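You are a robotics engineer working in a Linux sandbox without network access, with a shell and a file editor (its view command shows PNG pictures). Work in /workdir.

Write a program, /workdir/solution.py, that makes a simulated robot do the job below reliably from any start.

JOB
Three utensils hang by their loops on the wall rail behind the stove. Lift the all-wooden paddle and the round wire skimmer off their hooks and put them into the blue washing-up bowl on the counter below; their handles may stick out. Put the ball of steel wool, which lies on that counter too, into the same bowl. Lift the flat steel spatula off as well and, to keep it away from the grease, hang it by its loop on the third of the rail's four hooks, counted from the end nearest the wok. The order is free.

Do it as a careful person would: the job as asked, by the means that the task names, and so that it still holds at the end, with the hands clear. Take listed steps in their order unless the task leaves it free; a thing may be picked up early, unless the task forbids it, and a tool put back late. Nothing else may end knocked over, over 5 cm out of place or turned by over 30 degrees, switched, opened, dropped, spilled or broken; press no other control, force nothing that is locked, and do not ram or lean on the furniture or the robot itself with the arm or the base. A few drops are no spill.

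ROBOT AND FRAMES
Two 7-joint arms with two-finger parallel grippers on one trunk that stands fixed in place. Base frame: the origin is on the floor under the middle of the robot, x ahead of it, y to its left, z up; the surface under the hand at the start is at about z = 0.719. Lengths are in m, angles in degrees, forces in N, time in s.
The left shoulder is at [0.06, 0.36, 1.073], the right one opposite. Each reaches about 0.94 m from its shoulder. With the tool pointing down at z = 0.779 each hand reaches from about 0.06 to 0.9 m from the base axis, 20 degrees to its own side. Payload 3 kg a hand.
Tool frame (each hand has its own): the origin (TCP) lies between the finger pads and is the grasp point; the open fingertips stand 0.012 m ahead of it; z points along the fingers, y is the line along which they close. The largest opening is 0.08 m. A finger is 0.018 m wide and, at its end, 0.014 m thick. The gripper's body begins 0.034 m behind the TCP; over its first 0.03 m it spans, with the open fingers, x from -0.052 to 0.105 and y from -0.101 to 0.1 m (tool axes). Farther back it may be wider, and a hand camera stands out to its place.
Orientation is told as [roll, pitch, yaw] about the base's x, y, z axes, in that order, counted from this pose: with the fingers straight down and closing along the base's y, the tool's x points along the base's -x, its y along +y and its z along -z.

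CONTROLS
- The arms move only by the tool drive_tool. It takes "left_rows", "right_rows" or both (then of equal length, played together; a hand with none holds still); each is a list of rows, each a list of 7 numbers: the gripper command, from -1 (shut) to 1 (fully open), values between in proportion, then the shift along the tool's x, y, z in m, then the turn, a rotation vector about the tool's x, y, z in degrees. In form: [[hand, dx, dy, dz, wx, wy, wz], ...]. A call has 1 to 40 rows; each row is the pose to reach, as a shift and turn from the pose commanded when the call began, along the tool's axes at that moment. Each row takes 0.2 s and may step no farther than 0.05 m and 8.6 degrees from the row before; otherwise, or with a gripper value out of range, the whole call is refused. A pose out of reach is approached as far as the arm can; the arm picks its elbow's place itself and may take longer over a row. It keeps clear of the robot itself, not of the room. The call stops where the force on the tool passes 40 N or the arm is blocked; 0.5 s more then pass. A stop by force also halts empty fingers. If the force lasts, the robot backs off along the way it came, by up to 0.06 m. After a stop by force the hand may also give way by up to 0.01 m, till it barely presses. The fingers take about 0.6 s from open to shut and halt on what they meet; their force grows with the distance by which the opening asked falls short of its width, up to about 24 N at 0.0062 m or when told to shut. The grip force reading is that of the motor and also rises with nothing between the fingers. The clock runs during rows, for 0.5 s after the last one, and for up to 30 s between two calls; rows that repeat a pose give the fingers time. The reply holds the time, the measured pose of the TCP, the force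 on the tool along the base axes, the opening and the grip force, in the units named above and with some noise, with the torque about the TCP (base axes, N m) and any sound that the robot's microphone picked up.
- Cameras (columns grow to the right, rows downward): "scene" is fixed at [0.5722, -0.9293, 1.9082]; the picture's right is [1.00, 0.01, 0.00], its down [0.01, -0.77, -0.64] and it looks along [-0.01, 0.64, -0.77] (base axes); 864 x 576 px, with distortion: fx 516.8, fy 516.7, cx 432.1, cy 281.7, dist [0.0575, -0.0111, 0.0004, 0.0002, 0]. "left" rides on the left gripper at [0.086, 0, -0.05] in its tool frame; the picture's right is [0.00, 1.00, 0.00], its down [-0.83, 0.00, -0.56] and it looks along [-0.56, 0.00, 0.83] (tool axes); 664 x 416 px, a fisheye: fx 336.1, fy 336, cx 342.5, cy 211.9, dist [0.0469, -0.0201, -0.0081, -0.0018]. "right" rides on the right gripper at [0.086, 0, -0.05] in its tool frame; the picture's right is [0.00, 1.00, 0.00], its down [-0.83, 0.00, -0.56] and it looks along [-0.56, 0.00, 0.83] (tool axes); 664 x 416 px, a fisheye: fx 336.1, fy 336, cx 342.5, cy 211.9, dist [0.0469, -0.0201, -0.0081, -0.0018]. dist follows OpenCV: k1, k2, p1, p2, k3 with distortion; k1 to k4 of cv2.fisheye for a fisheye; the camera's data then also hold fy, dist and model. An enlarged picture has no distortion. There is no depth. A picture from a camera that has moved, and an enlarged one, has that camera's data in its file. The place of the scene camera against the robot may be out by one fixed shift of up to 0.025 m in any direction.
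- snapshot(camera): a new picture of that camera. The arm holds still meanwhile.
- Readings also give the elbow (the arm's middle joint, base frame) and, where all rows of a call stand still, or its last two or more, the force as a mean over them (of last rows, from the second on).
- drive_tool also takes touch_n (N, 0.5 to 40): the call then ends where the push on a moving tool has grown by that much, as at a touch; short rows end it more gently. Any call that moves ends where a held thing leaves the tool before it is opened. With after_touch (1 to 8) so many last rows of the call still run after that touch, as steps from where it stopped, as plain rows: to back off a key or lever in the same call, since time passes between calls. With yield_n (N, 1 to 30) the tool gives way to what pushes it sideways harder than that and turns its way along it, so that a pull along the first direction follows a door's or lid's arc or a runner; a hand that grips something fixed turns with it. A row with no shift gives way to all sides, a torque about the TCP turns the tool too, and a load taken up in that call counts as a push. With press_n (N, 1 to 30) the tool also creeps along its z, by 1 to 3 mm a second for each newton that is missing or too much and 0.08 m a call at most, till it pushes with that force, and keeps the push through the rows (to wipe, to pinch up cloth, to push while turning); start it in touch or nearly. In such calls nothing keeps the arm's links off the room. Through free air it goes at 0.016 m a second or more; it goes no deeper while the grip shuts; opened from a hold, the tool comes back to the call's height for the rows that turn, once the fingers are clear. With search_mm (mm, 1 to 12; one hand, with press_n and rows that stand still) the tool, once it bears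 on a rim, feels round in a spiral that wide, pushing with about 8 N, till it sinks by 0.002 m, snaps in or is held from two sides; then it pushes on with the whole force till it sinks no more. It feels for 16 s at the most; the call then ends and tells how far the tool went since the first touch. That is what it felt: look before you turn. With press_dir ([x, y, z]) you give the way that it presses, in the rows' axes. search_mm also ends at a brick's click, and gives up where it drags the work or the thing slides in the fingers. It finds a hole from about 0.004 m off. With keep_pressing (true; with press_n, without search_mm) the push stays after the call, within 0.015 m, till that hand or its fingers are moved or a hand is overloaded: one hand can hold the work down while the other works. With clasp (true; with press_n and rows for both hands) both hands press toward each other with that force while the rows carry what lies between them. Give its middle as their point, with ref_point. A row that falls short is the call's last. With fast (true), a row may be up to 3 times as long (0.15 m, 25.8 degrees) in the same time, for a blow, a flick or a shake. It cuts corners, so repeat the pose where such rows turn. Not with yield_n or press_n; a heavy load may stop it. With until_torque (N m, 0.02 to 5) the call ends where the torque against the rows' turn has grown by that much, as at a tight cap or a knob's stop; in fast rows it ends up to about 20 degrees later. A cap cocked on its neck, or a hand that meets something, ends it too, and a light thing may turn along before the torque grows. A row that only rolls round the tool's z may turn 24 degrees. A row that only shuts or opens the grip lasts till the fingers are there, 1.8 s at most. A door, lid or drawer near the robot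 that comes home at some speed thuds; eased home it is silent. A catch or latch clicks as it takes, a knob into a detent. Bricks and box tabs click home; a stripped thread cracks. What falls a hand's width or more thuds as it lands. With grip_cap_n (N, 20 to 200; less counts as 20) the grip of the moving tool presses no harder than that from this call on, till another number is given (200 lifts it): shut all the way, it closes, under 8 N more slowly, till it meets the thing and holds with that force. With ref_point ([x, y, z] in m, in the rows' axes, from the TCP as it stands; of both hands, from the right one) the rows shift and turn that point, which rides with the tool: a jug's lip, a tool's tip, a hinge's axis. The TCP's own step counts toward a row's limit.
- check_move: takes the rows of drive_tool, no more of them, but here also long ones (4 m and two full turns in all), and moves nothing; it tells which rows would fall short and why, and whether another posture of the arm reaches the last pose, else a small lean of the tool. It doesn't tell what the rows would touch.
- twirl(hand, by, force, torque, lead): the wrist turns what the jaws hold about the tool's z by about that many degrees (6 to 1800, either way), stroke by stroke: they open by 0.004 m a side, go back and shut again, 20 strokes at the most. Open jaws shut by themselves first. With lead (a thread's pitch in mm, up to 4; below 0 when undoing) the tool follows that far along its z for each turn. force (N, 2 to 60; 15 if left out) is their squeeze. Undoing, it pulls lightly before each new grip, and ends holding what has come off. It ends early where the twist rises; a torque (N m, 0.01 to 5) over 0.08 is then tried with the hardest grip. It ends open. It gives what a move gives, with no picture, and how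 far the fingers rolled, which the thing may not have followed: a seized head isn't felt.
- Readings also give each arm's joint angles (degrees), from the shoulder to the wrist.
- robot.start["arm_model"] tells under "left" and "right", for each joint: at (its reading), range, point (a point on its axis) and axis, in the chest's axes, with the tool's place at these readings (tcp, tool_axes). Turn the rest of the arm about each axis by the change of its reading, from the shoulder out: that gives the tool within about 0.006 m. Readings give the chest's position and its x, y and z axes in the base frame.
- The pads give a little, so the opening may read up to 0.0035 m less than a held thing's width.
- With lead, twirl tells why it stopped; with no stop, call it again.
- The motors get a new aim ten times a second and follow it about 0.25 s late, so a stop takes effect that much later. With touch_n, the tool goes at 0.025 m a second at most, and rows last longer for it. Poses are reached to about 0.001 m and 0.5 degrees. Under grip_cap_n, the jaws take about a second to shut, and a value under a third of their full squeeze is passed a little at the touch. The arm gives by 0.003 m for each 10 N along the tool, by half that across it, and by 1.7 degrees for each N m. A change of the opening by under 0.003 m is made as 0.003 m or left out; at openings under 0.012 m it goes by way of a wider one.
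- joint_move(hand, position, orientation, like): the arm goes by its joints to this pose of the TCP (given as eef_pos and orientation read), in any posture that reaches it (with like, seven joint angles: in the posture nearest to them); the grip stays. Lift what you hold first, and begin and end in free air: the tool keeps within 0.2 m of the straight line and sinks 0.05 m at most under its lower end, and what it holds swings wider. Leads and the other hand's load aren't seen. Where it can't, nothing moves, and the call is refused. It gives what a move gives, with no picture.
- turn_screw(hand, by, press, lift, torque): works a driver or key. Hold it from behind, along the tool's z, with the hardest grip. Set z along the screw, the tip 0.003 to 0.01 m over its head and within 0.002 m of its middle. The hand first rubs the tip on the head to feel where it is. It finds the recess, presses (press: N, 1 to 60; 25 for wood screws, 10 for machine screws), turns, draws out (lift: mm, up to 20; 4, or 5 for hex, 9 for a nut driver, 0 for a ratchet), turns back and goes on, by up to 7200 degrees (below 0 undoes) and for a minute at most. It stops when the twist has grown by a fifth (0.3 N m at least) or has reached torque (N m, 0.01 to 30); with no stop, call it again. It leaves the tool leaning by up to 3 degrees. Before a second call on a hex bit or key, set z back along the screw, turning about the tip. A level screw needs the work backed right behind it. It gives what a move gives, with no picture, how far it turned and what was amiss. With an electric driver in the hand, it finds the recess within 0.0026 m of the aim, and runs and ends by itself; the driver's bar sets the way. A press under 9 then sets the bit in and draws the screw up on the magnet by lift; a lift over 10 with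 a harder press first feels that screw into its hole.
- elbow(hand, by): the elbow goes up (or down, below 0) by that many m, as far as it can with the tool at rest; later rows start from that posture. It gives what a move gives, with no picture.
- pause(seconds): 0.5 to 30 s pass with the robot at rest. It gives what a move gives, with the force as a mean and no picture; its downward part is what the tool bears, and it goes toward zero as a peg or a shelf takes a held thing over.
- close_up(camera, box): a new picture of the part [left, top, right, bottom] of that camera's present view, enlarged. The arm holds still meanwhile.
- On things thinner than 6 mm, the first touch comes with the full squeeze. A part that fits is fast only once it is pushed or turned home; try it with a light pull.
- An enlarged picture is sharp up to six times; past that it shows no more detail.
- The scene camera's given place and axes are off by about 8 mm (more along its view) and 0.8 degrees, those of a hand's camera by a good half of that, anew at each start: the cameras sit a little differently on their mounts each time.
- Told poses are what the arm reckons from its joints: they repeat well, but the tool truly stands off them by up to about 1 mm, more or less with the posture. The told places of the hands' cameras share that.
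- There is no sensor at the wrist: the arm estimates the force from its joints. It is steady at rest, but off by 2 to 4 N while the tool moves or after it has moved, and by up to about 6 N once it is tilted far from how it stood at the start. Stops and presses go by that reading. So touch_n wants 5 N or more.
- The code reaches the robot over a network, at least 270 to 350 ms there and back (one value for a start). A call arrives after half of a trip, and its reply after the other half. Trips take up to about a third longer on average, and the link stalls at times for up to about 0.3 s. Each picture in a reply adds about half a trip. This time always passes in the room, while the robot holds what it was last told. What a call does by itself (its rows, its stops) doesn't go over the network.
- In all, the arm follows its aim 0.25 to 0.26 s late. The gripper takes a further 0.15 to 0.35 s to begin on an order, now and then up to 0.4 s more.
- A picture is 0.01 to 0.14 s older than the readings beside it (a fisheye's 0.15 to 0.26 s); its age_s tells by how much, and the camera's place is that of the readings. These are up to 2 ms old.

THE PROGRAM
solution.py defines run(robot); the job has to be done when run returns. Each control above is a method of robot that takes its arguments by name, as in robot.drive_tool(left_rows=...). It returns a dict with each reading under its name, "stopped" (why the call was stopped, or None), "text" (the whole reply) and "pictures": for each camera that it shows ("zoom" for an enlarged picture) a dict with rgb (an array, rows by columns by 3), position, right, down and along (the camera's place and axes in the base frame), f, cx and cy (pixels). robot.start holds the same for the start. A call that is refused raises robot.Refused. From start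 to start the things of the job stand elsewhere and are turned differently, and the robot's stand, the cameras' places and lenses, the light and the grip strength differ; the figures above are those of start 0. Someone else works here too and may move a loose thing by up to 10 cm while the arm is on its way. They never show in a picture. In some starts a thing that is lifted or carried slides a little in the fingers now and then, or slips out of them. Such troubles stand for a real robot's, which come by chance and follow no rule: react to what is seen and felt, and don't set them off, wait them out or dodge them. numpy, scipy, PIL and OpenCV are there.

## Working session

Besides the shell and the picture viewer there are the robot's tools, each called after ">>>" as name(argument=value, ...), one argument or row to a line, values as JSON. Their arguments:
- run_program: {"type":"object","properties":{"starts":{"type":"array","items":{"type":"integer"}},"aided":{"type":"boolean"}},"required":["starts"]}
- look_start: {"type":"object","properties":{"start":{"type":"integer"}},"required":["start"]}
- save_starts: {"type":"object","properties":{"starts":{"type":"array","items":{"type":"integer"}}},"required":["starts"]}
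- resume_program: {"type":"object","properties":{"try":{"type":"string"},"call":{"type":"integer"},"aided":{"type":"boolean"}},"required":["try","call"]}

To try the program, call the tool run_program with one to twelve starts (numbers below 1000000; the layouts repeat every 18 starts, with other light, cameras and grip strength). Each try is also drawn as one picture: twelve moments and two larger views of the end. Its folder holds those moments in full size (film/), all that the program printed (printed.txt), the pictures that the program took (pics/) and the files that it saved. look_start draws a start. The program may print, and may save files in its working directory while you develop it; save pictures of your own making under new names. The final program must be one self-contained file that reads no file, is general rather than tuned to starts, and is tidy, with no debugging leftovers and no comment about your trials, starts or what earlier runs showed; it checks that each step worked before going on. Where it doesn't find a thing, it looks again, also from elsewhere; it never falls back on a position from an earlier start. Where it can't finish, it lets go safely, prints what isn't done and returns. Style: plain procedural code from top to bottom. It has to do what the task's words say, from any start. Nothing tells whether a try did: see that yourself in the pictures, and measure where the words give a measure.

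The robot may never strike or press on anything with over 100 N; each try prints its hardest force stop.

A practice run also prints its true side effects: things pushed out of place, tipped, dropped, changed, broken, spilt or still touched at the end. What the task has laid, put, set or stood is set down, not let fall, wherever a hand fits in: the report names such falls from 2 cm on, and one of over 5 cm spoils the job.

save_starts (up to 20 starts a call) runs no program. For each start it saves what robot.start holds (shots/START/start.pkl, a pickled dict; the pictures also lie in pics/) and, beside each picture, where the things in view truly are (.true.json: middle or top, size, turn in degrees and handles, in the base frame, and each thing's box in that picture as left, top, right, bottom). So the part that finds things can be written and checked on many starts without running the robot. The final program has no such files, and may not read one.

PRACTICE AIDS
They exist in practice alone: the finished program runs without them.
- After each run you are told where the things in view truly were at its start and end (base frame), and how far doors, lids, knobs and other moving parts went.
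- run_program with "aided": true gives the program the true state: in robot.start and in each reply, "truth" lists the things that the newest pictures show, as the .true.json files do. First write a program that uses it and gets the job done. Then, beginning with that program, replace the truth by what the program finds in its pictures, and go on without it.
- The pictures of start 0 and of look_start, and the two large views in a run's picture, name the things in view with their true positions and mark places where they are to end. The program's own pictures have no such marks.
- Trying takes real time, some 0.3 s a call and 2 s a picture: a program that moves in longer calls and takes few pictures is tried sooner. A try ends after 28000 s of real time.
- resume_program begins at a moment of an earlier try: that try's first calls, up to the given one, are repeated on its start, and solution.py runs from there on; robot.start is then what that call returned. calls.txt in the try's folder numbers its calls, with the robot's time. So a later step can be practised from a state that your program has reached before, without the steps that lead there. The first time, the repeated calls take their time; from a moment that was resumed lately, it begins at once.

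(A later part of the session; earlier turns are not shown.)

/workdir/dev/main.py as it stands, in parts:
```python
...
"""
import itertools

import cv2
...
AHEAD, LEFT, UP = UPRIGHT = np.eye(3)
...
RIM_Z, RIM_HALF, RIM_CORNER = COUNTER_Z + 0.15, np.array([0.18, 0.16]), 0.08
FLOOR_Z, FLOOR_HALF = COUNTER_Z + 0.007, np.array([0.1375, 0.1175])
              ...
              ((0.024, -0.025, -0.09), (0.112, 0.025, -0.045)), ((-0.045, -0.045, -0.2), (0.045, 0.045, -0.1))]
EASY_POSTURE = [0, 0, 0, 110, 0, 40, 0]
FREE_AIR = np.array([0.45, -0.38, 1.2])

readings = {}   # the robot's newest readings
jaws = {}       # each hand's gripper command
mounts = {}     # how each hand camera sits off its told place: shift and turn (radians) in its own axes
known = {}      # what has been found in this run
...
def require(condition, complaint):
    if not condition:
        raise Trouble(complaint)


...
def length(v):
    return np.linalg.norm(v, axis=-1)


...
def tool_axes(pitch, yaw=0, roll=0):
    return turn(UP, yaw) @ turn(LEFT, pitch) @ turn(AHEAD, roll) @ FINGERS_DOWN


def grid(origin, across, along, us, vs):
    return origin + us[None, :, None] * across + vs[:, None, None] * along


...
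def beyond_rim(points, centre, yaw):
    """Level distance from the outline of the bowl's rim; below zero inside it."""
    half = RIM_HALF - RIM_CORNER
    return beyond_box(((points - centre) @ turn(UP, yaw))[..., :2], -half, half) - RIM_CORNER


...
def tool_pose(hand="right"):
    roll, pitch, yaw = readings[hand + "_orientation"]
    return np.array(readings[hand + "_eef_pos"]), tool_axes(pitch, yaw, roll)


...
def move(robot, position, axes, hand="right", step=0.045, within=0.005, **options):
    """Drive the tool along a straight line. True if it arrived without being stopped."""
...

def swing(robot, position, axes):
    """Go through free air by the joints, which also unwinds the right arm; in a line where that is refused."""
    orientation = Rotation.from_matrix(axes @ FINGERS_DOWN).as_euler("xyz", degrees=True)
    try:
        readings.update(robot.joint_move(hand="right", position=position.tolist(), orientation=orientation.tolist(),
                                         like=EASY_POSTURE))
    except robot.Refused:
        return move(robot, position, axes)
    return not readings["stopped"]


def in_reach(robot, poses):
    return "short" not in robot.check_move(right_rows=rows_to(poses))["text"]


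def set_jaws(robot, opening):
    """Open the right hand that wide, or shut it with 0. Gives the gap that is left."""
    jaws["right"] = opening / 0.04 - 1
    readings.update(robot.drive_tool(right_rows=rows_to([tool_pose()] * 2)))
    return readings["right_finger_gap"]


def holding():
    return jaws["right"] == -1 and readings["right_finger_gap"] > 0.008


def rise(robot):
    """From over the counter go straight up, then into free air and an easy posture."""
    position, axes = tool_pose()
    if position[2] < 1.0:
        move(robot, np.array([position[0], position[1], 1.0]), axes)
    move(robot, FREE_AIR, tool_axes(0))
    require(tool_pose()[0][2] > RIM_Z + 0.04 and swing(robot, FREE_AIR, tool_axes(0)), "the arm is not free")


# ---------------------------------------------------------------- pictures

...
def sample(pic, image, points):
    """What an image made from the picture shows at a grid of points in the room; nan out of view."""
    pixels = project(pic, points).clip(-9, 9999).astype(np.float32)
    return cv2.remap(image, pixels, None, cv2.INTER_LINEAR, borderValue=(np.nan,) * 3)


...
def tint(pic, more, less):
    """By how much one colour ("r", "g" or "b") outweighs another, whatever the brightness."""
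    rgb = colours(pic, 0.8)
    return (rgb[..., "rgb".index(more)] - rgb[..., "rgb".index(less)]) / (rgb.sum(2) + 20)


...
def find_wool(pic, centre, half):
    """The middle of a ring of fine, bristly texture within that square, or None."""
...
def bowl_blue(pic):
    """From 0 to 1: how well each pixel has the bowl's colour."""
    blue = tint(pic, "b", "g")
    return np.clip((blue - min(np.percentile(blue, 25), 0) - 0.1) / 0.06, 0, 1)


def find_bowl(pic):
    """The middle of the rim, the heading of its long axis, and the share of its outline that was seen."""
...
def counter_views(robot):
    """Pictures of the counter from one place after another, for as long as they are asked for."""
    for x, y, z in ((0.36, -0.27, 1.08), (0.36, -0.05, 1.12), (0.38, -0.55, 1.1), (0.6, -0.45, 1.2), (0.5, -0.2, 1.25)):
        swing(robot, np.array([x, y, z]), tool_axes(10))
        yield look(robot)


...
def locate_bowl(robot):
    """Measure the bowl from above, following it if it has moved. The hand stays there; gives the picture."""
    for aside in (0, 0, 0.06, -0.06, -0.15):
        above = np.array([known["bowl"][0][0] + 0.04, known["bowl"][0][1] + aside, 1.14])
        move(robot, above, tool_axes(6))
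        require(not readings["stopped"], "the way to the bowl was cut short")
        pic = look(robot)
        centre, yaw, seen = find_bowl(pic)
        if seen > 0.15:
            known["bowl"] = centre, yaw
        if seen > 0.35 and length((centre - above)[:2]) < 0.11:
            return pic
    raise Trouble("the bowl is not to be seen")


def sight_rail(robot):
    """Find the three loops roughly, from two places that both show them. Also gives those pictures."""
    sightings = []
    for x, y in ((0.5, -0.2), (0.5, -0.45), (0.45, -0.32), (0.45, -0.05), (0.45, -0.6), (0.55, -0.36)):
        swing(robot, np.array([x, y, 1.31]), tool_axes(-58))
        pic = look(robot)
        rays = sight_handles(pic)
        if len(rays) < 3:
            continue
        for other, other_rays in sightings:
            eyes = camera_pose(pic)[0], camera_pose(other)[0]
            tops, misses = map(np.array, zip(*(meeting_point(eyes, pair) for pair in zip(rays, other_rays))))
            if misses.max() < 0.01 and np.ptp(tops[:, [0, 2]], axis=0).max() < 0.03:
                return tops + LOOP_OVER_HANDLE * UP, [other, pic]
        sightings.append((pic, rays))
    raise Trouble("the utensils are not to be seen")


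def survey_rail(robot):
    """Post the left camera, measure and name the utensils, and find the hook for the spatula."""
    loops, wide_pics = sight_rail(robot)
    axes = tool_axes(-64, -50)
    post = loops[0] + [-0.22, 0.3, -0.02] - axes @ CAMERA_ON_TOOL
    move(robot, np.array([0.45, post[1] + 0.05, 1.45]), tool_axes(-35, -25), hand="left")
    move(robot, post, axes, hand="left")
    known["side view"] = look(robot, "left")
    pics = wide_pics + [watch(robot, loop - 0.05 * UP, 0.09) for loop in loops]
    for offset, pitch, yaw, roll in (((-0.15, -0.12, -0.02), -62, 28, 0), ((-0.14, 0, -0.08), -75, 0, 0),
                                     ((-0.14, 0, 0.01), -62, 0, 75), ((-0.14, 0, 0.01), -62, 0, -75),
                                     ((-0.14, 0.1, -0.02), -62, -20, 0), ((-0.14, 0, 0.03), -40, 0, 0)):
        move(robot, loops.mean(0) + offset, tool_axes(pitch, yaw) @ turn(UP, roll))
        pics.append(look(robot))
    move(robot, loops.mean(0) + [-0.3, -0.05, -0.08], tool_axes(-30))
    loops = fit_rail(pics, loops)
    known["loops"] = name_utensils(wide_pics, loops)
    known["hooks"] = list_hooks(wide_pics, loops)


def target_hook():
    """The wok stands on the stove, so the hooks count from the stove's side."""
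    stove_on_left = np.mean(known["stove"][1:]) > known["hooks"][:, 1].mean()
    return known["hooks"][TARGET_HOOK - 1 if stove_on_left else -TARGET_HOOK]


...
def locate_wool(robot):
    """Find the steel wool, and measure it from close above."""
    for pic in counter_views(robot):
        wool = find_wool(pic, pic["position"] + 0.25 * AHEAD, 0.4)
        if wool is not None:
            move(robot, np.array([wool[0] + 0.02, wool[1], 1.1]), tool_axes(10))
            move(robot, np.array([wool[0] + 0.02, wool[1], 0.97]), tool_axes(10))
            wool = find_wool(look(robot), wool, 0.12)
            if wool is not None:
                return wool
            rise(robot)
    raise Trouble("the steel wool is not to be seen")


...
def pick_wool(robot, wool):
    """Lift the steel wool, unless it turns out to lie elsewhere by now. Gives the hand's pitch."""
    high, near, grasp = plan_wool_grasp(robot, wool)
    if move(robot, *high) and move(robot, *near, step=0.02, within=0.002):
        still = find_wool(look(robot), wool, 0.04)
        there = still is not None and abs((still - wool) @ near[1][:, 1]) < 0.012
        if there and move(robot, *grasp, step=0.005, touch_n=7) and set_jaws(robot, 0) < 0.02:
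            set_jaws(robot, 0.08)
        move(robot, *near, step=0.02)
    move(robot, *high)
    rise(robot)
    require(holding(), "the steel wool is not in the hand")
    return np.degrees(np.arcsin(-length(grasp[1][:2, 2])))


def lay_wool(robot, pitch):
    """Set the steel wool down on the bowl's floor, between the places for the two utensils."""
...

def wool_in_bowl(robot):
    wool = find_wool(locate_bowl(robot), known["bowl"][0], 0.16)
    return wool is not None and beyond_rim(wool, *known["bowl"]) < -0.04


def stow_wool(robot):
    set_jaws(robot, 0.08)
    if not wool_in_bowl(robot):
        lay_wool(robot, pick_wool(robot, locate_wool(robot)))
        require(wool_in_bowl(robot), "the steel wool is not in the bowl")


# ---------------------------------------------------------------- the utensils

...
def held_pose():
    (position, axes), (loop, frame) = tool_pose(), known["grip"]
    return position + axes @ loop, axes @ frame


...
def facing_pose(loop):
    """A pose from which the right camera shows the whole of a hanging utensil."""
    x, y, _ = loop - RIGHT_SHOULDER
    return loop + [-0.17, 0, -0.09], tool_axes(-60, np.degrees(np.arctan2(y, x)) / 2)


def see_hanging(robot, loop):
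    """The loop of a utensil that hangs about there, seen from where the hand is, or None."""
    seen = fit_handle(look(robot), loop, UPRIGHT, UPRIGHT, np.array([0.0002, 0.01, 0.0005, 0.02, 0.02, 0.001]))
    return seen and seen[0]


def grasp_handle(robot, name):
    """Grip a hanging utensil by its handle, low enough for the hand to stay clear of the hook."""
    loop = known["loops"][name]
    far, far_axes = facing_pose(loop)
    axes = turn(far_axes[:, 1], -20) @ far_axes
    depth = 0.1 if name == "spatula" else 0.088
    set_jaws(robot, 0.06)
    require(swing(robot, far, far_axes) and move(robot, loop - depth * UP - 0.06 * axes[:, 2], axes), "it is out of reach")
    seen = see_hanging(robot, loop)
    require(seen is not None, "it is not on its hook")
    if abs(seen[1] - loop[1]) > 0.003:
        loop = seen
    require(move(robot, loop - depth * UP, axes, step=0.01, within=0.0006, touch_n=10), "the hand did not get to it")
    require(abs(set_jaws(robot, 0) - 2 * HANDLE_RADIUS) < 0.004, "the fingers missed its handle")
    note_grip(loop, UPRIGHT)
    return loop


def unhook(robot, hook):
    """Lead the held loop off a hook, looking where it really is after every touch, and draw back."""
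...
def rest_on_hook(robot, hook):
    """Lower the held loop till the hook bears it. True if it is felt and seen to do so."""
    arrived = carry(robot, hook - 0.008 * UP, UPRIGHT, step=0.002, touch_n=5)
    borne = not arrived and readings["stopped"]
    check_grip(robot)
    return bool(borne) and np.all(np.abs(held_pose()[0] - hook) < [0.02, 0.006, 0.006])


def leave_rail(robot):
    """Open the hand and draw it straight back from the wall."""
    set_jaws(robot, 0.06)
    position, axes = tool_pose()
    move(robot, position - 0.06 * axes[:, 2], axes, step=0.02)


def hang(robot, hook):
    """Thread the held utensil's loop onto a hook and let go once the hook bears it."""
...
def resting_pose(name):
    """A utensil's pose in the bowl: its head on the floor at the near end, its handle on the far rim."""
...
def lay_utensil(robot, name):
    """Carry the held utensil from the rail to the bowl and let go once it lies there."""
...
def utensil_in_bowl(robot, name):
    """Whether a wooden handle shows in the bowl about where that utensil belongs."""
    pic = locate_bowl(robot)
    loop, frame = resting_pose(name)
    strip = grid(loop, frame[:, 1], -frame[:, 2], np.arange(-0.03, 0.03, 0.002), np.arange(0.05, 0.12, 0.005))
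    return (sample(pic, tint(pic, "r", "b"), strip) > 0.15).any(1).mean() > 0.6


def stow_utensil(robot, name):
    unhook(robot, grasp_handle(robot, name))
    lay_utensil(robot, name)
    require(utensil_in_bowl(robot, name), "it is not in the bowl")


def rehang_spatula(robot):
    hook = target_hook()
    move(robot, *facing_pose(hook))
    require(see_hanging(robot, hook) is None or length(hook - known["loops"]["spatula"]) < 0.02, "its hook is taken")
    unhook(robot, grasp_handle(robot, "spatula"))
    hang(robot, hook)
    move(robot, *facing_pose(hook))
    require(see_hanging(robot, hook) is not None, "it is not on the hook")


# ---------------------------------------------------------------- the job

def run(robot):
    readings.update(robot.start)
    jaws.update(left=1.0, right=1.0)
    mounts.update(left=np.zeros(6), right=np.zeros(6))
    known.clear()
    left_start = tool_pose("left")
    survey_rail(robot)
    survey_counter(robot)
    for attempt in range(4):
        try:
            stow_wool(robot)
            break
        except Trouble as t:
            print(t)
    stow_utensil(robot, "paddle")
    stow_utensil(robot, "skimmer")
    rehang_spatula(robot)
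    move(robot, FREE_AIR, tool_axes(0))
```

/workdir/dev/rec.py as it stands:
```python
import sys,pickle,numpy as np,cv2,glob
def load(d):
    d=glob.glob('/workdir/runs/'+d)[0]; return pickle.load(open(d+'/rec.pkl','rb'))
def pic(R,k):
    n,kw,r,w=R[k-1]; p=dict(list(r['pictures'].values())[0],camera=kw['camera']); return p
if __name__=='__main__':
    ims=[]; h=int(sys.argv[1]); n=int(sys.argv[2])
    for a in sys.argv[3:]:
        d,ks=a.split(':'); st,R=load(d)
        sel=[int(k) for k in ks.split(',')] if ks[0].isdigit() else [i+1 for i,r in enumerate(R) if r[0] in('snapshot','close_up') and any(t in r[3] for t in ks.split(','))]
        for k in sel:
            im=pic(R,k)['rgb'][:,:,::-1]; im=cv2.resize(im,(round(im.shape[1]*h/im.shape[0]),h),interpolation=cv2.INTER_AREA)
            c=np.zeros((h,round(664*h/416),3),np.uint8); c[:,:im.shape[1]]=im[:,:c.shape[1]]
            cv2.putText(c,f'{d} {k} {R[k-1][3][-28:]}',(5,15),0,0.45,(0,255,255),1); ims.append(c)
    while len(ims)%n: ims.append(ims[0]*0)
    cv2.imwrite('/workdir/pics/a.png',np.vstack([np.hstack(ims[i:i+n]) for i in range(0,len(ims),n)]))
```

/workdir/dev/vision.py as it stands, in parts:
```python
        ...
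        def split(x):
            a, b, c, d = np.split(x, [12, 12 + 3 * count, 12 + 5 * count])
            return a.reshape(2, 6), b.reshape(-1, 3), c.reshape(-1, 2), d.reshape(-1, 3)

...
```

```bash
cd /workdir && cat runs/010_start21/log.txt | cut -c1-220 | sed 's/F \[[^]]*\] //' | head -170
```

```text
1 survey_rail/sight_rail/swing t 3.2 [0.4997, -0.1998, 1.3098] [-0.2, -58.2, 0.3] gap 0.08 q [9, -41, 10, 143, -27, 24, 39]  
2 survey_rail/sight_rail snapshot
3 survey_rail/sight_rail/swing t 6.5 [0.4999, -0.4502, 1.31] [0.3, -57.9, -0.2] gap 0.08 q [-15, -45, 3, 146, 31, 24, -34]  
4 survey_rail/sight_rail snapshot
5 survey_rail t 9.1 [0.4501, 0.1208, 1.4494] [-0.1, -34.6, -24.9] gap 0.08 q [42, -29, -6, 104, -10, 72, 12]  
6 survey_rail t 11.5 [0.79, 0.0704, 1.4138] [0.6, -64.2, -50.9] gap 0.08 q [37, 24, -29, 61, 59, 50, -55]  
7 survey_rail t 12.6 [0.7921, 0.0715, 1.4058] [0.4, -64.3, -49.9] gap 0.08 q [37, 24, -29, 63, 59, 48, -55]  
8 survey_rail snapshot
9 survey_rail/watch close_up
10 survey_rail/watch close_up
11 survey_rail/watch close_up
12 survey_rail t 16.9 [0.806, -0.414, 1.3555] [-0.3, -61.8, 28.6] gap 0.08 q [4, 13, -15, 81, 56, 44, -64]  
13 survey_rail snapshot
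14 survey_rail t 19.9 [0.8188, -0.2963, 1.2927] [1.0, -75.1, -1.2] gap 0.08 q [34, 18, -25, 96, 49, -10, -38]  
15 survey_rail snapshot
16 survey_rail t 24.0 [0.8175, -0.294, 1.3833] [61.2, -13.2, -82.8] gap 0.08 q [65, 34, -80, 81, 54, 32, 52]  
17 survey_rail snapshot
18 survey_rail t 29.2 [0.8162, -0.2946, 1.3843] [-61.4, -13.0, 82.7] gap 0.08 q [52, 18, -54, 84, 20, 23, -81]  
19 survey_rail snapshot
20 survey_rail t 32.9 [0.8174, -0.1951, 1.3536] [0.1, -61.9, -20.2] gap 0.08 q [70, 50, -89, 76, 34, 38, 20]  
21 survey_rail snapshot
22 survey_rail t 35.9 [0.818, -0.2938, 1.4042] [-0.1, -40.2, 0.3] gap 0.08 q [36, 37, -64, 45, 41, 72, -7]  
23 survey_rail snapshot
24 survey_rail t 39.1 [0.6568, -0.3472, 1.2933] [0.0, -29.8, 0.1] gap 0.08 q [107, 25, -119, 106, 31, 58, -19]  
     > fit_rail [[ 0.9564 -0.1589  1.3762]
 [ 0.9556 -0.2888  1.3758]
 [ 0.9558 -0.4193  1.3755]] ({'left': array([-0.0047,  0.0013, -0.0009,  0.0068, -0.0001,  0.0082]), 'right': array([-0.0005, -0.0002, -0.003 , -0.0022, -0.0095, -0.0004])}, ([0.958, -0.42, 1.222], -90.0, 0)) (2.5s)
     > steeliness 0.075140014  (0.0s)
     > steeliness -0.054367483  (0.0s)
     > steeliness -0.1890699  (0.0s)
     > steeliness 0.0010386247  (0.0s)
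     > steeliness 0.08105787  (0.0s)
     > steeliness 0.07266679  (0.0s)
     > steeliness 0.061409507  (0.0s)
     > steeliness 0.08105787  (0.0s)
     > steeliness 0.07266679  (0.0s)
     > steeliness 0.061409507  (0.0s)
     > steeliness 0.05702489  (0.0s)
     > list_hooks [[ 0.9562 -0.1588  1.3762]
 [ 0.9559 -0.289   1.3758]
 [ 0.9556 -0.4192  1.3755]
 [ 0.9553 -0.5494  1.3752]]  (0.2s)
25 survey_counter/counter_views/swing t 47.0 [0.3609, -0.2702, 1.0797] [0.2, 9.9, 0.0] gap 0.08 q [-10, -40, 21, 150, 15, 78, 2]  
26 survey_counter/counter_views snapshot
     > find_stove (np.float64(0.4800000000000002), np.float64(-0.2099999999999994), np.float64(0.2850000000000009))  (0.1s)
     > find_bowl (array([ 0.6634, -0.3599,  0.869 ]), np.int64(0), 0.29710355401039124) ([0.67, -0.361, 0.794], 0.0, 0) (0.2s)
27 stow_wool/set_jaws t 49.8 [0.3597, -0.2697, 1.0798] [0.2, 9.8, 0.1] gap 0.08 q [-9, -40, 21, 150, 15, 78, 2]  
28 stow_wool/wool_in_bowl/locate_bowl t 52.5 [0.7041, -0.3611, 1.1391] [-0.2, 6.4, 0.0] gap 0.08 q [-15, 21, 19, 80, -7, 87, 4]  
29 stow_wool/wool_in_bowl/locate_bowl snapshot
     > find_bowl (array([ 0.6662, -0.36  ,  0.869 ]), np.int64(0), 0.6285181045532227) ([0.67, -0.361, 0.794], 0.0, 0) (0.2s)
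     > find_wool None ([0.437, -0.111, 0.737], 17.0, 0) (0.1s)
30 stow_wool/locate_wool/counter_views/swing t 56.3 [0.3594, -0.2695, 1.0805] [0.0, 9.9, 0.0] gap 0.08 q [-9, -40, 21, 150, 15, 79, 2]  
31 stow_wool/locate_wool/counter_views snapshot
     > find_wool [ 0.4317 -0.1156  0.741 ] ([0.437, -0.111, 0.737], 17.0, 0) (0.5s)
32 stow_wool/locate_wool t 60.0 [0.452, -0.1169, 1.0999] [0.0, 9.9, 0.0] gap 0.08 q [-9, -14, 36, 125, 13, 76, 22]  
33 stow_wool/locate_wool t 62.2 [0.4517, -0.1149, 0.9696] [0.0, 10.0, 0.0] gap 0.08 q [-8, -3, 38, 136, 8, 56, 25]  
34 stow_wool/locate_wool snapshot
     > find_wool [ 0.4371 -0.1121  0.741 ] ([0.437, -0.111, 0.737], 17.0, 0) (0.1s)
35 stow_wool/pick_wool/plan_wool_grasp/in_reach every row is in reach
     > plan_wool_grasp [(array([ 0.4126, -0.1121,  0.931 ]), array([[-0.866,  0.   ,  0.5  ],
       [ 0.   ,  1.   ,  0.   ],
       [-0.5  ,  0.   , -0.866]])), (array([ 0.4126, -0.1121,  0.781 ]), array([[-0.866,  0.   ,  0.5  ],
       [ 0.   ,  1.   ,  0.   ],
       [-0.5  ,  0.   , -0.866]])), (array([ 0.4351, -0.1121,  0.742 ]), array([[-0.866,  0.   ,  0.5  ],
       [ 0.   ,  1.   ,  0.   ],
       [-0.5  ,  0.   , -0.866]]))]  (0.6s)
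36 stow_wool/pick_wool t 65.6 [0.4125, -0.1124, 0.9306] [-0.1, -29.9, -0.2] gap 0.08 q [-26, -22, 67, 164, -9, 3, 53]  
37 stow_wool/pick_wool t 68.0 [0.4117, -0.1113, 0.7816] [-0.1, -30.0, 0.2] gap 0.08 q [-84, -40, 129, 158, -12, -23, 69]  
38 stow_wool/pick_wool snapshot
     > find_wool [ 0.4132 -0.1091  0.741 ] ([0.437, -0.111, 0.737], 17.0, 0) (0.0s)
39 stow_wool/pick_wool t 71.4 [0.4355, -0.1124, 0.7415] [-0.1, -30.0, 0.2] gap 0.08 q [-93, -48, 136, 151, -13, -27, 71]  
40 stow_wool/pick_wool/set_jaws t 73.7 [0.4356, -0.1124, 0.742] [0.3, -29.7, 0.0] gap 0.0416 q [-94, -47, 136, 151, -14, -28, 71]  
41 stow_wool/pick_wool t 75.2 [0.4122, -0.112, 0.7808] [-0.1, -30.0, 0.2] gap 0.038 q [-84, -40, 129, 158, -12, -24, 69]  
42 stow_wool/pick_wool t 76.9 [0.4121, -0.112, 0.9304] [-0.2, -30.0, -0.1] gap 0.038 q [-26, -22, 68, 164, -7, 3, 52]  
43 stow_wool/pick_wool/rise t 78.1 [0.4122, -0.1124, 1.0003] [-0.2, -30.1, -0.1] gap 0.038 q [-2, -29, 45, 162, 0, 16, 43]  
44 stow_wool/pick_wool/rise t 80.6 [0.4496, -0.3809, 1.2003] [0.2, -0.3, 0.0] gap 0.038 q [-1, -31, -2, 130, -1, 80, -2]  
45 stow_wool/pick_wool/rise/swing t 81.7 [0.4502, -0.3804, 1.1996] [0.1, -0.3, 0.0] gap 0.038 q [-1, -31, -2, 130, -1, 80, -2]  
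46 stow_wool/lay_wool/locate_bowl t 83.7 [0.706, -0.36, 1.1399] [-0.2, 6.3, -0.1] gap 0.038 q [0, 21, -1, 79, 0, 86, 0]  
47 stow_wool/lay_wool/locate_bowl snapshot
     > find_bowl (array([ 0.6644, -0.3614,  0.869 ]), np.int64(0), 0.5918627381324768) ([0.67, -0.361, 0.794], 0.0, 0) (0.2s)
48 stow_wool/lay_wool t 86.3 [0.699, -0.3607, 0.9402] [0.3, -12.1, 0.0] gap 0.038 q [0, 20, 0, 116, 1, 32, -1]  
49 stow_wool/lay_wool t 93.2 [0.6991, -0.3623, 0.7886] [-0.4, -11.8, 0.2] gap 0.038 q [1, 37, -1, 115, 0, 16, 0]  
50 stow_wool/lay_wool t 96.4 [0.6999, -0.3614, 0.7531] [0.0, -12.2, 0.1] gap 0.038 q [0, 42, 0, 113, 1, 13, -1] STOP stopped in row 12 (right hand): the force on the tool changed by as much as was aske
51 stow_wool/lay_wool/set_jaws t 98.0 [0.6998, -0.3614, 0.7531] [0.0, -12.2, 0.1] gap 0.08 q [0, 42, 0, 113, 1, 13, -1]  
52 stow_wool/lay_wool t 100.0 [0.7003, -0.3618, 1.0025] [0.0, -11.8, -0.4] gap 0.08 q [1, 14, -1, 114, 0, 40, 0]  
53 stow_wool/wool_in_bowl/locate_bowl t 101.7 [0.7037, -0.3618, 1.1405] [0.3, 5.9, 0.2] gap 0.08 q [0, 20, -1, 80, 0, 86, 0]  
54 stow_wool/wool_in_bowl/locate_bowl snapshot
     > find_bowl (array([ 0.6644, -0.3595,  0.869 ]), np.int64(0), 0.6045379042625427) ([0.67, -0.361, 0.794], 0.0, 0) (0.2s)
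     > find_wool [ 0.6958 -0.3626  0.741 ] ([0.697, -0.362, 0.741], 15.0, 0) (0.1s)
55 stow_utensil/grasp_handle/set_jaws t 104.2 [0.7039, -0.3618, 1.1406] [0.2, 6.0, 0.1] gap 0.0601 q [0, 20, -1, 80, 0, 86, 0]  
56 stow_utensil/grasp_handle/swing t 107.0 [0.7866, -0.4193, 1.2852] [-0.2, -59.7, -1.7] gap 0.0601 q [25, 8, -29, 104, 22, 10, -20]  
57 stow_utensil/grasp_handle t 108.5 [0.8944, -0.4185, 1.3012] [0.6, -80.1, -2.6] gap 0.0601 q [-3, 31, 7, 73, 54, -7, -57]  
58 stow_utensil/grasp_handle/see_hanging snapshot
     > fit_handle (array([ 0.9556, -0.4185,  1.3769]), array([-0.0482, -0.0009,  0.9988]))  (0.0s)
59 stow_utensil/grasp_handle t 112.4 [0.9572, -0.4181, 1.286] [0.4, -80.0, -2.4] gap 0.0601 q [6, 49, -13, 49, 45, 3, -35]  
60 stow_utensil/grasp_handle t 113.5 [0.9558, -0.4195, 1.2871] [0.7, -80.0, -2.2] gap 0.0601 q [5, 48, -11, 50, 46, 3, -37]  
61 stow_utensil/grasp_handle/set_jaws t 115.1 [0.9558, -0.4194, 1.287] [0.4, -80.0, -1.9] gap 0.0181 q [5, 48, -11, 50, 46, 3, -37]  
62 stow_utensil/unhook/follow_hook/carry t 116.4 [0.9561, -0.4193, 1.2911] [0.4, -80.0, -2.0] gap 0.0181 q [6, 48, -12, 49, 45, 4, -36]  
63 stow_utensil/unhook/follow_hook/carry t 119.2 [0.9174, -0.4191, 1.2955] [-0.8, -65.1, -0.8] gap 0.0181 q [14, 36, -25, 65, 37, 18, -25]  
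64 stow_utensil/unhook/follow_hook/carry t 121.5 [0.8929, -0.4194, 1.3031] [-1.2, -54.1, -0.5] gap 0.0181 q [18, 33, -34, 65, 32, 34, -19]  
65 stow_utensil/unhook/follow_hook/carry t 123.8 [0.8715, -0.4198, 1.3189] [-1.5, -44.1, 0.1] gap 0.0181 q [17, 33, -35, 58, 27, 51, -15]  
66 stow_utensil/unhook/follow_hook/carry t 125.6 [0.8627, -0.4196, 1.3329] [-1.0, -43.9, -0.8] gap 0.0181 q [18, 32, -36, 58, 26, 52, -14]  
67 stow_utensil/unhook/check_grip/watch close_up
     > fit_handle (array([ 0.9152, -0.4199,  1.4027]), array([ 0.5916, -0.0041,  0.8062]))  (0.0s)
     > check_grip None ('loop', array([ 0.9152, -0.4199,  1.4027]), 'lean 36.3', 'in hand', array([-0.0862,  0.0002, -0.0139]), 'angle -9.8', [('paddle', ([0.826, -0.419, 1.279], -90.0, 36))]) (0.1s)
68 stow_utensil/unhook/carry t 128.5 [0.8318, -0.4188, 1.3333] [-1.0, -44.0, -0.7] gap 0.0181 q [23, 23, -37, 71, 22, 47, -14]  
69 stow_utensil/lay_utensil/carry t 129.7 [0.7824, -0.4194, 1.3116] [-1.0, -35.1, -0.7] gap 0.0181 q [28, 15, -39, 80, 15, 54, -11]  
70 stow_utensil/lay_utensil/locate_bowl t 131.9 [0.704, -0.3598, 1.1396] [-0.2, 6.0, -0.1] gap 0.0181 q [29, 24, -38, 80, 14, 87, -8]  
71 stow_utensil/lay_utensil/locate_bowl snapshot
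     > find_bowl (array([ 0.6641, -0.361 ,  0.869 ]), np.int64(0), 0.5413919687271118) ([0.67, -0.361, 0.794], 0.0, 0) (0.2s)
72 stow_utensil/lay_utensil/carry t 134.2 [0.7439, -0.3979, 1.0413] [-1.3, -16.9, 2.8] gap 0.0181 q [29, 21, -35, 105, 18, 42, -17]  
73 stow_utensil/lay_utensil/carry t 142.0 [0.7432, -0.3982, 0.8706] [-1.2, -16.9, 2.9] gap 0.0181 q [21, 36, -25, 108, 32, 25, -28]  
74 stow_utensil/lay_utensil/carry t 144.4 [0.7435, -0.3981, 0.8394] [-1.2, -17.0, 2.4] gap 0.0181 q [19, 39, -22, 107, 34, 22, -29]  
75 stow_utensil/lay_utensil/set_jaws t 146.0 [0.7437, -0.3979, 0.8394] [-1.5, -16.7, 2.5] gap 0.0401 q [20, 39, -22, 107, 34, 22, -28]  
76 stow_utensil/lay_utensil t 147.9 [0.7426, -0.3982, 1.0396] [-1.6, -16.7, 2.5] gap 0.0401 q [30, 21, -36, 105, 18, 42, -17]  
77 stow_utensil/utensil_in_bowl/locate_bowl t 149.5 [0.7034, -0.3602, 1.1399] [-0.1, 5.6, 0.1] gap 0.0401 q [30, 24, -38, 81, 14, 86, -8]  
78 stow_utensil/utensil_in_bowl/locate_bowl snapshot
     > find_bowl (array([ 0.6633, -0.3604,  0.869 ]), np.int64(0), 0.6092267036437988) ([0.67, -0.361, 0.794], 0.0, 0) (0.3s)
     > utensil_in_bowl True  (0.3s)
79 stow_utensil/grasp_handle/set_jaws t 151.9 [0.7033, -0.3607, 1.1401] [0.0, 5.7, 0.1] gap 0.0601 q [30, 24, -38, 80, 14, 86, -8]  
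80 stow_utensil/grasp_handle/swing t 154.9 [0.7857, -0.2889, 1.286] [0.1, -60.0, 2.2] gap 0.0601 q [-24, 8, 29, 104, -25, 10, 22]  
81 stow_utensil/grasp_handle t 156.5 [0.8965, -0.2909, 1.297] [0.4, -80.0, 2.0] gap 0.0601 q [3, 32, -7, 72, -57, -7, 60]  
82 stow_utensil/grasp_handle/see_hanging snapshot
     > fit_handle (array([ 0.9556, -0.2896,  1.3757]), array([-0.0369, -0.0052,  0.9993]))  (0.0s)
83 stow_utensil/grasp_handle t 160.3 [0.9555, -0.2893, 1.2888] [0.3, -80.0, 2.1] gap 0.0601 q [-5, 49, 13, 49, -46, 4, 37]  
84 stow_utensil/grasp_handle t 161.4 [0.9558, -0.2897, 1.2875] [0.2, -80.1, 1.6] gap 0.0601 q [-5, 49, 12, 49, -47, 4, 38]  
85 stow_utensil/grasp_handle/set_jaws t 163.4 [0.9553, -0.2889, 1.2878] [0.4, -80.0, 1.5] gap 0.0181 q [-5, 48, 12, 49, -47, 4, 39]  
86 stow_utensil/unhook/follow_hook/carry t 164.7 [0.9557, -0.2886, 1.2917] [0.3, -80.0, 1.6] gap 0.0181 q [-5, 49, 13, 49, -46, 4, 37]  
87 stow_utensil/unhook/follow_hook/carry t 167.6 [0.9175, -0.2893, 1.2969] [0.9, -65.1, 1.0] gap 0.0181 q [-13, 36, 26, 64, -38, 19, 26]  
88 stow_utensil/unhook/follow_hook/carry t 169.9 [0.8919, -0.2889, 1.3037] [1.4, -53.9, 0.6] gap 0.0181 q [-18, 33, 34, 65, -33, 34, 20]  
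89 stow_utensil/unhook/follow_hook/carry t 172.1 [0.872, -0.2896, 1.3196] [1.8, -44.2, 0.4] gap 0.0181 q [-17, 34, 36, 57, -28, 51, 15]  
90 stow_utensil/unhook/follow_hook/carry t 174.0 [0.8612, -0.2881, 1.3346] [1.3, -44.0, 0.7] gap 0.0181 q [-17, 32, 36, 58, -28, 53, 15]  
91 stow_utensil/unhook/check_grip/watch close_up
     > fit_handle (array([ 0.9135, -0.2876,  1.4039]), array([0.5972, 0.0048, 0.8021]))  (0.0s)
     > check_grip None ('loop', array([ 0.9135, -0.2876,  1.4039]), 'lean 36.7', 'in hand', array([-0.0858,  0.0002, -0.0135]), 'angle -9.3', [('skimmer', ([0.817, -0.287, 1.269], -90.0, 37))]) (0.1s)
92 stow_utensil/unhook/carry t 176.8 [0.8317, -0.2883, 1.3342] [1.3, -44.0, 0.8] gap 0.0181 q [-23, 23, 38, 70, -24, 48, 15]  
93 stow_utensil/lay_utensil/carry t 178.2 [0.7824, -0.2873, 1.3119] [1.9, -35.4, -0.1] gap 0.0181 q [-27, 15, 40, 80, -16, 53, 13]  
94 stow_utensil/lay_utensil/locate_bowl t 180.2 [0.7023, -0.3597, 1.1416] [-0.1, 5.9, 0.2] gap 0.0181 q [-30, 24, 38, 80, -14, 87, 8]  
95 stow_utensil/lay_utensil/locate_bowl snapshot
     > find_bowl (array([ 0.6655, -0.3595,  0.869 ]), np.int64(0), 0.5540951490402222) ([0.67, -0.361, 0.794], 0.0, 0) (0.2s)
96 stow_utensil/lay_utensil/carry t 182.5 [0.7674, -0.3238, 1.0505] [1.8, -17.4, -2.8] gap 0.0181 q [-28, 24, 36, 99, -20, 45, 17]  
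97 stow_utensil/lay_utensil/carry t 190.2 [0.7672, -0.3236, 0.8809] [1.8, -17.4, -2.9] gap 0.0181 q [-22, 38, 26, 103, -31, 28, 26]  
98 stow_utensil/lay_utensil/carry t 192.6 [0.7669, -0.3241, 0.8505] [1.8, -17.3, -2.9] gap 0.0181 q [-20, 41, 24, 102, -33, 25, 27]  
99 stow_utensil/lay_utensil/set_jaws t 194.3 [0.7671, -0.3242, 0.8509] [1.8, -17.4, -2.9] gap 0.0401 q [-20, 41, 24, 102, -33, 25, 27]  
100 stow_utensil/lay_utensil t 196.1 [0.7667, -0.3251, 1.0506] [1.8, -17.3, -2.8] gap 0.0401 q [-28, 24, 36, 99, -20, 45, 17]  
101 stow_utensil/utensil_in_bowl/locate_bowl t 197.6 [0.7053, -0.3586, 1.1402] [0.3, 5.7, -0.1] gap 0.0401 q [-28, 24, 36, 80, -13, 87, 8]  
102 stow_utensil/utensil_in_bowl/locate_bowl snapshot
     > find_bowl (array([ 0.6639, -0.3602,  0.869 ]), np.int64(0), 0.603695273399353) ([0.67, -0.361, 0.794], 0.0, 0) (0.2s)
     > utensil_in_bowl True  (0.2s)
103 rehang_spatula t 201.1 [0.7866, -0.4196, 1.285] [0.1, -59.8, -1.8] gap 0.0401 q [-38, 8, 35, 105, -4, 9, -1]  
104 rehang_spatula/see_hanging snapshot
     > fit_handle None  (0.0s)
105 rehang_spatula/grasp_handle/set_jaws t 203.2 [0.7866, -0.4191, 1.2849] [0.1, -59.8, -1.8] gap 0.0601 q [-38, 8, 34, 105, -4, 9, -1]  
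106 rehang_spatula/grasp_handle/swing t 206.2 [0.7866, -0.1588, 1.2862] [0.5, -59.9, 5.9] gap 0.0601 q [24, 11, -10, 97, -24, 13, 29]  
107 rehang_spatula/grasp_handle t 208.0 [0.8972, -0.1652, 1.2873] [-1.8, -80.1, 8.2] gap 0.0601 q [26, 37, -25, 71, -29, -7, 43]  
108 rehang_spatula/grasp_handle/see_hanging snapshot
     > fit_handle (array([ 0.9564, -0.1589,  1.3763]), array([-0.0213, -0.0045,  0.9998]))  (0.0s)
109 rehang_spatula/grasp_handle t 212.0 [0.9564, -0.1592, 1.2753] [0.5, -79.8, 5.9] gap 0.0601 q [13, 57, -6, 37, -22, 7, 28]  
110 rehang_spatula/grasp_handle t 213.4 [0.9568, -0.16, 1.2768] [0.0, -80.2, 6.0] gap 0.0601 q [13, 57, -6, 36, -22, 8, 28]  
111 rehang_spatula/grasp_handle/set_jaws t 215.4 [0.9568, -0.1596, 1.2769] [0.1, -80.1, 6.0] gap 0.0183 q [14, 57, -6, 36, -22, 8, 28]  
112 rehang_spatula/unhook/follow_hook/carry t 216.7 [0.9568, -0.1596, 1.2812] [0.5, -80.1, 5.6] gap 0.0183 q [13, 58, -6, 34, -22, 9, 27]  
113 rehang_spatula/unhook/follow_hook/carry t 219.7 [0.9158, -0.1595, 1.286] [3.2, -65.4, 3.1] gap 0.0183 q [12, 39, 2, 59, -20, 18, 23]  
114 rehang_spatula/unhook/follow_hook/carry t 222.0 [0.8887, -0.1593, 1.2926] [4.7, -53.8, 1.8] gap 0.0183 q [10, 34, 6, 60, -15, 33, 18]  
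115 rehang_spatula/unhook/follow_hook/carry t 224.6 [0.8663, -0.1598, 1.3115] [5.2, -44.6, 1.0] gap 0.0183 q [10, 34, 8, 52, -12, 50, 16]  
116 rehang_spatula/unhook/follow_hook/carry t 226.4 [0.857, -0.1596, 1.3249] [4.7, -43.7, 1.7] gap 0.0183 q [10, 33, 8, 51, -12, 53, 15]  
117 rehang_spatula/unhook/check_grip/watch close_up
     > fit_handle (array([ 0.9159, -0.1584,  1.4038]), array([0.5968, 0.0043, 0.8023]))  (0.0s)
     > check_grip None ('loop', array([ 0.9159, -0.1584,  1.4038]), 'lean 36.6', 'in hand', array([-0.0971,  0.0008, -0.0163]), 'angle -9.7', [('spatula', ([0.822, -0.159, 1.276], -90.0, 36))]) (0.1s)
118 rehang_spatula/unhook/carry t 229.2 [0.8271, -0.1596, 1.3238] [4.7, -43.7, 1.7] gap 0.0183 q [9, 24, 8, 66, -12, 47, 17]  
119 rehang_spatula/hang/carry t 231.2 [0.8255, -0.4197, 1.3254] [5.2, -44.2, 1.2] gap 0.0183 q [-13, 18, 9, 74, 10, 45, -14]  
```

View /workdir/start0/pics/000_scene.png

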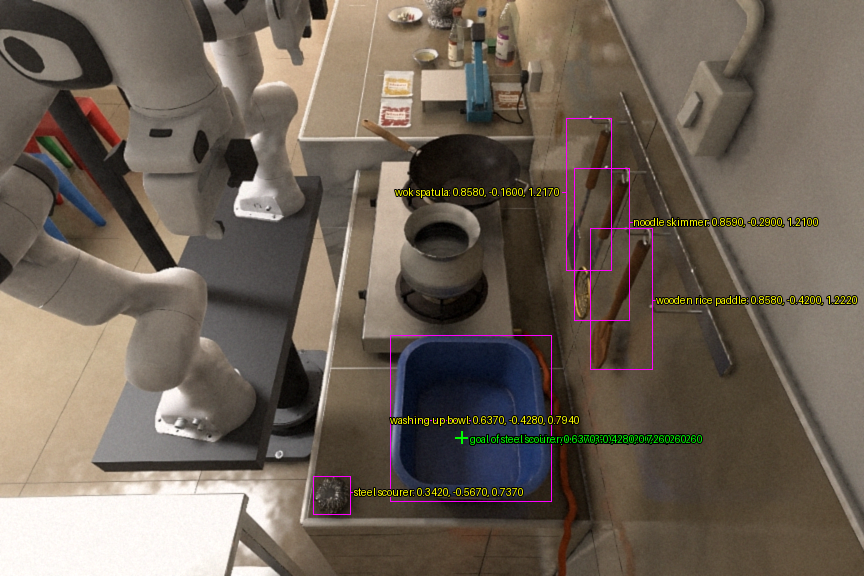

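```bash
cd /workdir/dev && cat > t5.py <<'EOF'
import glob,sys,numpy as np,main as M
from rec import load,pic
np.set_printoptions(precision=2,suppress=True,linewidth=200)
M.mounts.update(left=np.zeros(6),right=np.zeros(6))
for d in sorted(glob.glob('/workdir/runs/0{}_*'.format('10'))+glob.glob('/workdir/runs/009_*')):
    st,R=load(d.split('/')[-1]); out=[]
    for i,r in enumerate(R):
        if r[0]=='snapshot' and ('utensil_in_bowl' in r[3] or 'wool_in_bowl' in r[3]):
            p=pic(R,i+1); c,y,s=M.find_bowl(p); M.known['bowl']=c,y
            red=M.tint(p,'r','b'); bg=np.median(red[M.bowl_blue(p)==0]); o=[]
            for name in ('paddle','skimmer'):
                loop,frame=M.resting_pose(name)
                strip=M.grid(loop,frame[:,1],-frame[:,2],np.arange(-0.03,0.03,0.002),np.arange(0.05,0.12,0.005))
                o.append(np.percentile(np.nanmax(M.sample(p,red,strip),1),40)-bg)
            out.append('%.2f/%.2f'%tuple(o))
    print(d.split('/')[-1],'bg %.2f'%bg,*out)
EOF
python t5.py
```

```text
009_start4 bg 0.14 -0.38/-0.40 -0.38/-0.39 -0.38/-0.39 0.16/-0.40 0.16/0.18
009_start8 bg 0.13 -0.39/-0.37 -0.39/-0.36 0.16/-0.37 0.17/0.18
010_start18 bg 0.15 -0.40/-0.38 -0.41/-0.39 -0.40/-0.39 0.16/-0.39 0.16/0.16
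010_start19 bg 0.11 -0.38/-0.33 -0.37/-0.36 -0.37/-0.36 0.17/-0.35 0.18/0.18
010_start20 bg 0.08 -0.29/-0.39 -0.29/-0.39 0.17/-0.39 0.17/0.18
010_start21 bg 0.10 -0.30/-0.40 -0.30/-0.39 0.18/-0.39 0.16/0.19
010_start23 bg -0.02 -0.30/-0.36 -0.31/-0.36 0.16/-0.35
010_start24 bg 0.11 -0.29/-0.39 -0.29/-0.39 0.16/-0.40 0.16/0.19
010_start25 bg 0.10 -0.28/-0.39 -0.28/-0.39 0.16/-0.39 0.16/0.18
010_start27 bg 0.10 -0.30/-0.40 -0.29/-0.40 0.15/-0.40 0.15/0.17
010_start28 bg 0.10 -0.36/-0.36 -0.35/-0.36 0.17/-0.36 0.18/0.20
010_start29 bg 0.13 -0.35/-0.42 -0.31/-0.41 0.16/-0.41 0.16/0.19
010_start30 bg 0.11 -0.38/-0.40 -0.38/-0.39 0.17/-0.39 0.16/0.18
010_start33 bg 0.12 -0.39/-0.38 -0.40/-0.38 0.16/-0.38 0.16/0.18
```

```bash
cd /workdir/dev && cp main.py main_v1.py && python - <<'EOF'
s=open('main.py').read()
def rep(a,b):
    global s
    assert s.count(a)==1,(s.count(a),a)
    s=s.replace(a,b)
rep('''EASY_POSTURE = [0, 0, 0, 110, 0, 40, 0]
FREE_AIR = np.array([0.45, -0.38, 1.2])
''','''FREE_AIR = np.array([0.48, -0.38, 1.22])
ELBOW_OUT = [-90, 58, 115, 120, -45, 90, 35]    # a posture in which the wrist stays bent, also at the wall
''')
a=s.index('def swing('); b=s.index('def in_reach(')
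s=s[:a]+s[b:]
rep('''    jaws["right"] = opening / 0.04 - 1
''','''    jaws["right"] = opening / 0.04 - 1
    known.pop("grip", None)
''')
a=s.index('def rise('); b=s.index('# ---------------------------------------------------------------- pictures')
s=s[:a]+'''def withdraw(robot):
    """Take the right hand into free air, from over the counter straight up first, and put the elbow out."""
    position, axes = tool_pose()
    if position[2] < 1.0:
        move(robot, np.array([position[0], position[1], 1.0]), axes)
        require(tool_pose()[0][2] > RIM_Z + 0.04, "the hand does not come up from the counter")
    require(move(robot, FREE_AIR, tool_axes(0)) or not readings["stopped"], "the arm is not free")
    with contextlib.suppress(robot.Refused):
        readings.update(robot.joint_move(hand="right", position=FREE_AIR.tolist(), orientation=[0, 0, 0],
                                         like=ELBOW_OUT))


'''+s[b:]
rep('import itertools\n','import contextlib\nimport itertools\n')
s=s.replace('rise(robot)','withdraw(robot)')
rep('''    for x, y, z in ((0.36, -0.27, 1.08), (0.36, -0.05, 1.12), (0.38, -0.55, 1.1), (0.6, -0.45, 1.2), (0.5, -0.2, 1.25)):
        swing(robot, np.array([x, y, z]), tool_axes(10))
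''','''    for place in ((0.38, -0.27, 1.1), (0.38, -0.05, 1.15), (0.4, -0.55, 1.12), (0.6, -0.45, 1.2), (0.5, -0.2, 1.25)):
        move(robot, np.array(place), tool_axes(12))
''')
rep('''        above = np.array([known["bowl"][0][0] + 0.04, known["bowl"][0][1] + aside, 1.14])
        move(robot, above, tool_axes(6))
''','''        above = np.array([known["bowl"][0][0] + 0.02, known["bowl"][0][1] + aside, 1.15])
        move(robot, above, tool_axes(13))
''')
rep('''    for x, y in ((0.5, -0.2), (0.5, -0.45), (0.45, -0.32), (0.45, -0.05), (0.45, -0.6), (0.55, -0.36)):
        swing(robot, np.array([x, y, 1.31]), tool_axes(-58))
''','''    for x, y in ((0.54, -0.43), (0.54, -0.18), (0.5, -0.31), (0.5, -0.05), (0.5, -0.6), (0.58, -0.36)):
        move(robot, np.array([x, y, 1.32]), tool_axes(-52))
''')
rep('''((-0.14, 0, 0.01), -62, 0, 75), ((-0.14, 0, 0.01), -62, 0, -75),''','''((-0.14, 0, 0.01), -62, 0, 60), ((-0.14, 0, 0.01), -62, 0, -85),''')
rep('''    require(swing(robot, far, far_axes) and move(robot, loop - depth * UP - 0.06 * axes[:, 2], axes), "it is out of reach")
''','''    move(robot, far, far_axes)
    require(move(robot, loop - depth * UP - 0.06 * axes[:, 2], axes), "it is out of reach")
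''')
rep('''    return (sample(pic, tint(pic, "r", "b"), strip) > 0.15).any(1).mean() > 0.6
''','''    red = tint(pic, "r", "b")
    return (sample(pic, red - np.median(red[bowl_blue(pic) == 0]), strip) > 0.04).any(1).mean() > 0.6
''')
a=s.index('def wool_in_bowl('); b=s.index('# ---------------------------------------------------------------- the utensils')
s=s[:a]+'''def wool_in_bowl(robot):
    wool = find_wool(locate_bowl(robot), known["bowl"][0], 0.17)
    return wool is not None and beyond_rim(wool, *known["bowl"]) < -0.03


def stow_wool(robot):
    wool = locate_wool(robot)
    if wool is not None:
        lay_wool(robot, pick_wool(robot, wool))


'''+s[b:]
rep('''    """Find the steel wool, and measure it from close above."""
    for pic in counter_views(robot):
        wool = find_wool(pic, pic["position"] + 0.25 * AHEAD, 0.4)
        if wool is not None:
''','''    """Find the steel wool on the counter, and measure it from close above."""
    for pic in counter_views(robot):
        wool = find_wool(pic, pic["position"] + 0.25 * AHEAD, 0.4)
        if wool is not None and beyond_rim(wool, *known["bowl"]) > -0.03:
''')
rep('''    wool = locate_wool(robot)
    if wool is not None:
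        lay_wool(robot, pick_wool(robot, wool))
''','''    set_jaws(robot, 0.08)
    lay_wool(robot, pick_wool(robot, locate_wool(robot)))
''')
a=s.index('def stow_utensil(')
s=s[:a]+'''def stow_utensil(robot, name):
    unhook(robot, grasp_handle(robot, name))
    lay_utensil(robot, name)


def hook_taken(robot, hook):
    move(robot, *facing_pose(hook))
    return see_hanging(robot, hook) is not None


def spatula_on_target(robot):
    return length(known["loops"]["spatula"] - target_hook()) < 0.02 and hook_taken(robot, target_hook())


def rehang_spatula(robot):
    require(not hook_taken(robot, target_hook()), "its hook is taken")
    unhook(robot, grasp_handle(robot, "spatula"))
    hang(robot, target_hook())
    known["loops"]["spatula"] = target_hook()


# ---------------------------------------------------------------- the job

def put_back(robot, name):
    """Leave the held utensil on the hook where its loop is, or else hang it where it came from."""
    loop = held_pose()[0]
    hook = min(known["hooks"], key=lambda hook: length(hook - loop))
    if length(hook - loop) < 0.03 and rest_on_hook(robot, hook):
        known["loops"][name] = hook
        leave_rail(robot)
    else:
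        unhook(robot, hook)
        hang(robot, known["loops"][name])


def let_go(robot, name):
    """After a failed step: hang up or set down what is still in the hand, and get the hand clear."""
    if holding() and "grip" in known:
        with contextlib.suppress(Trouble):
            put_back(robot, name)
    if "hooks" in known and length(known["hooks"] - 0.09 * UP - tool_pose()[0]).min() < 0.07:
        leave_rail(robot)
    if holding():
        withdraw(robot)
        above = known["bowl"][0] + 0.3 * UP
        if move(robot, above, tool_axes(0)):
            move(robot, above + (FLOOR_Z + 0.014 - above[2]) * UP, tool_axes(0), step=0.012, touch_n=6)
        set_jaws(robot, 0.08)
    withdraw(robot)


def attempt(robot, name, step):
    """Run a step. Where it fails, say why and let go. Gives the step's result, or None."""
    try:
        return step(robot)
    except (Trouble, robot.Refused) as trouble:
        print(f"{name}: {trouble}")
        let_go(robot, name)


def do_job(robot):
    """Do and redo each part till it is seen to be done, noting the outcome in known["done"]."""
    withdraw(robot)
    for name, survey, finding in (("rail", survey_rail, "hooks"), ("counter", survey_counter, "stove")):
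        for _ in range(TRIES):
            if finding not in known:
                attempt(robot, name, survey)
        require(finding in known, f"the {name} could not be made out")


def run(robot):
    readings.update(robot.start)
    jaws.update(left=1.0, right=1.0)
    mounts.update(left=np.zeros(6), right=np.zeros(6))
    known.clear()
'''
open('main.py','w').write(s)
EOF
grep -n "swing\|withdraw" main.py
```

```text
154:def withdraw(robot):
542:            withdraw(robot)
587:    withdraw(robot)
816:        withdraw(robot)
821:    withdraw(robot)
835:    withdraw(robot)
```

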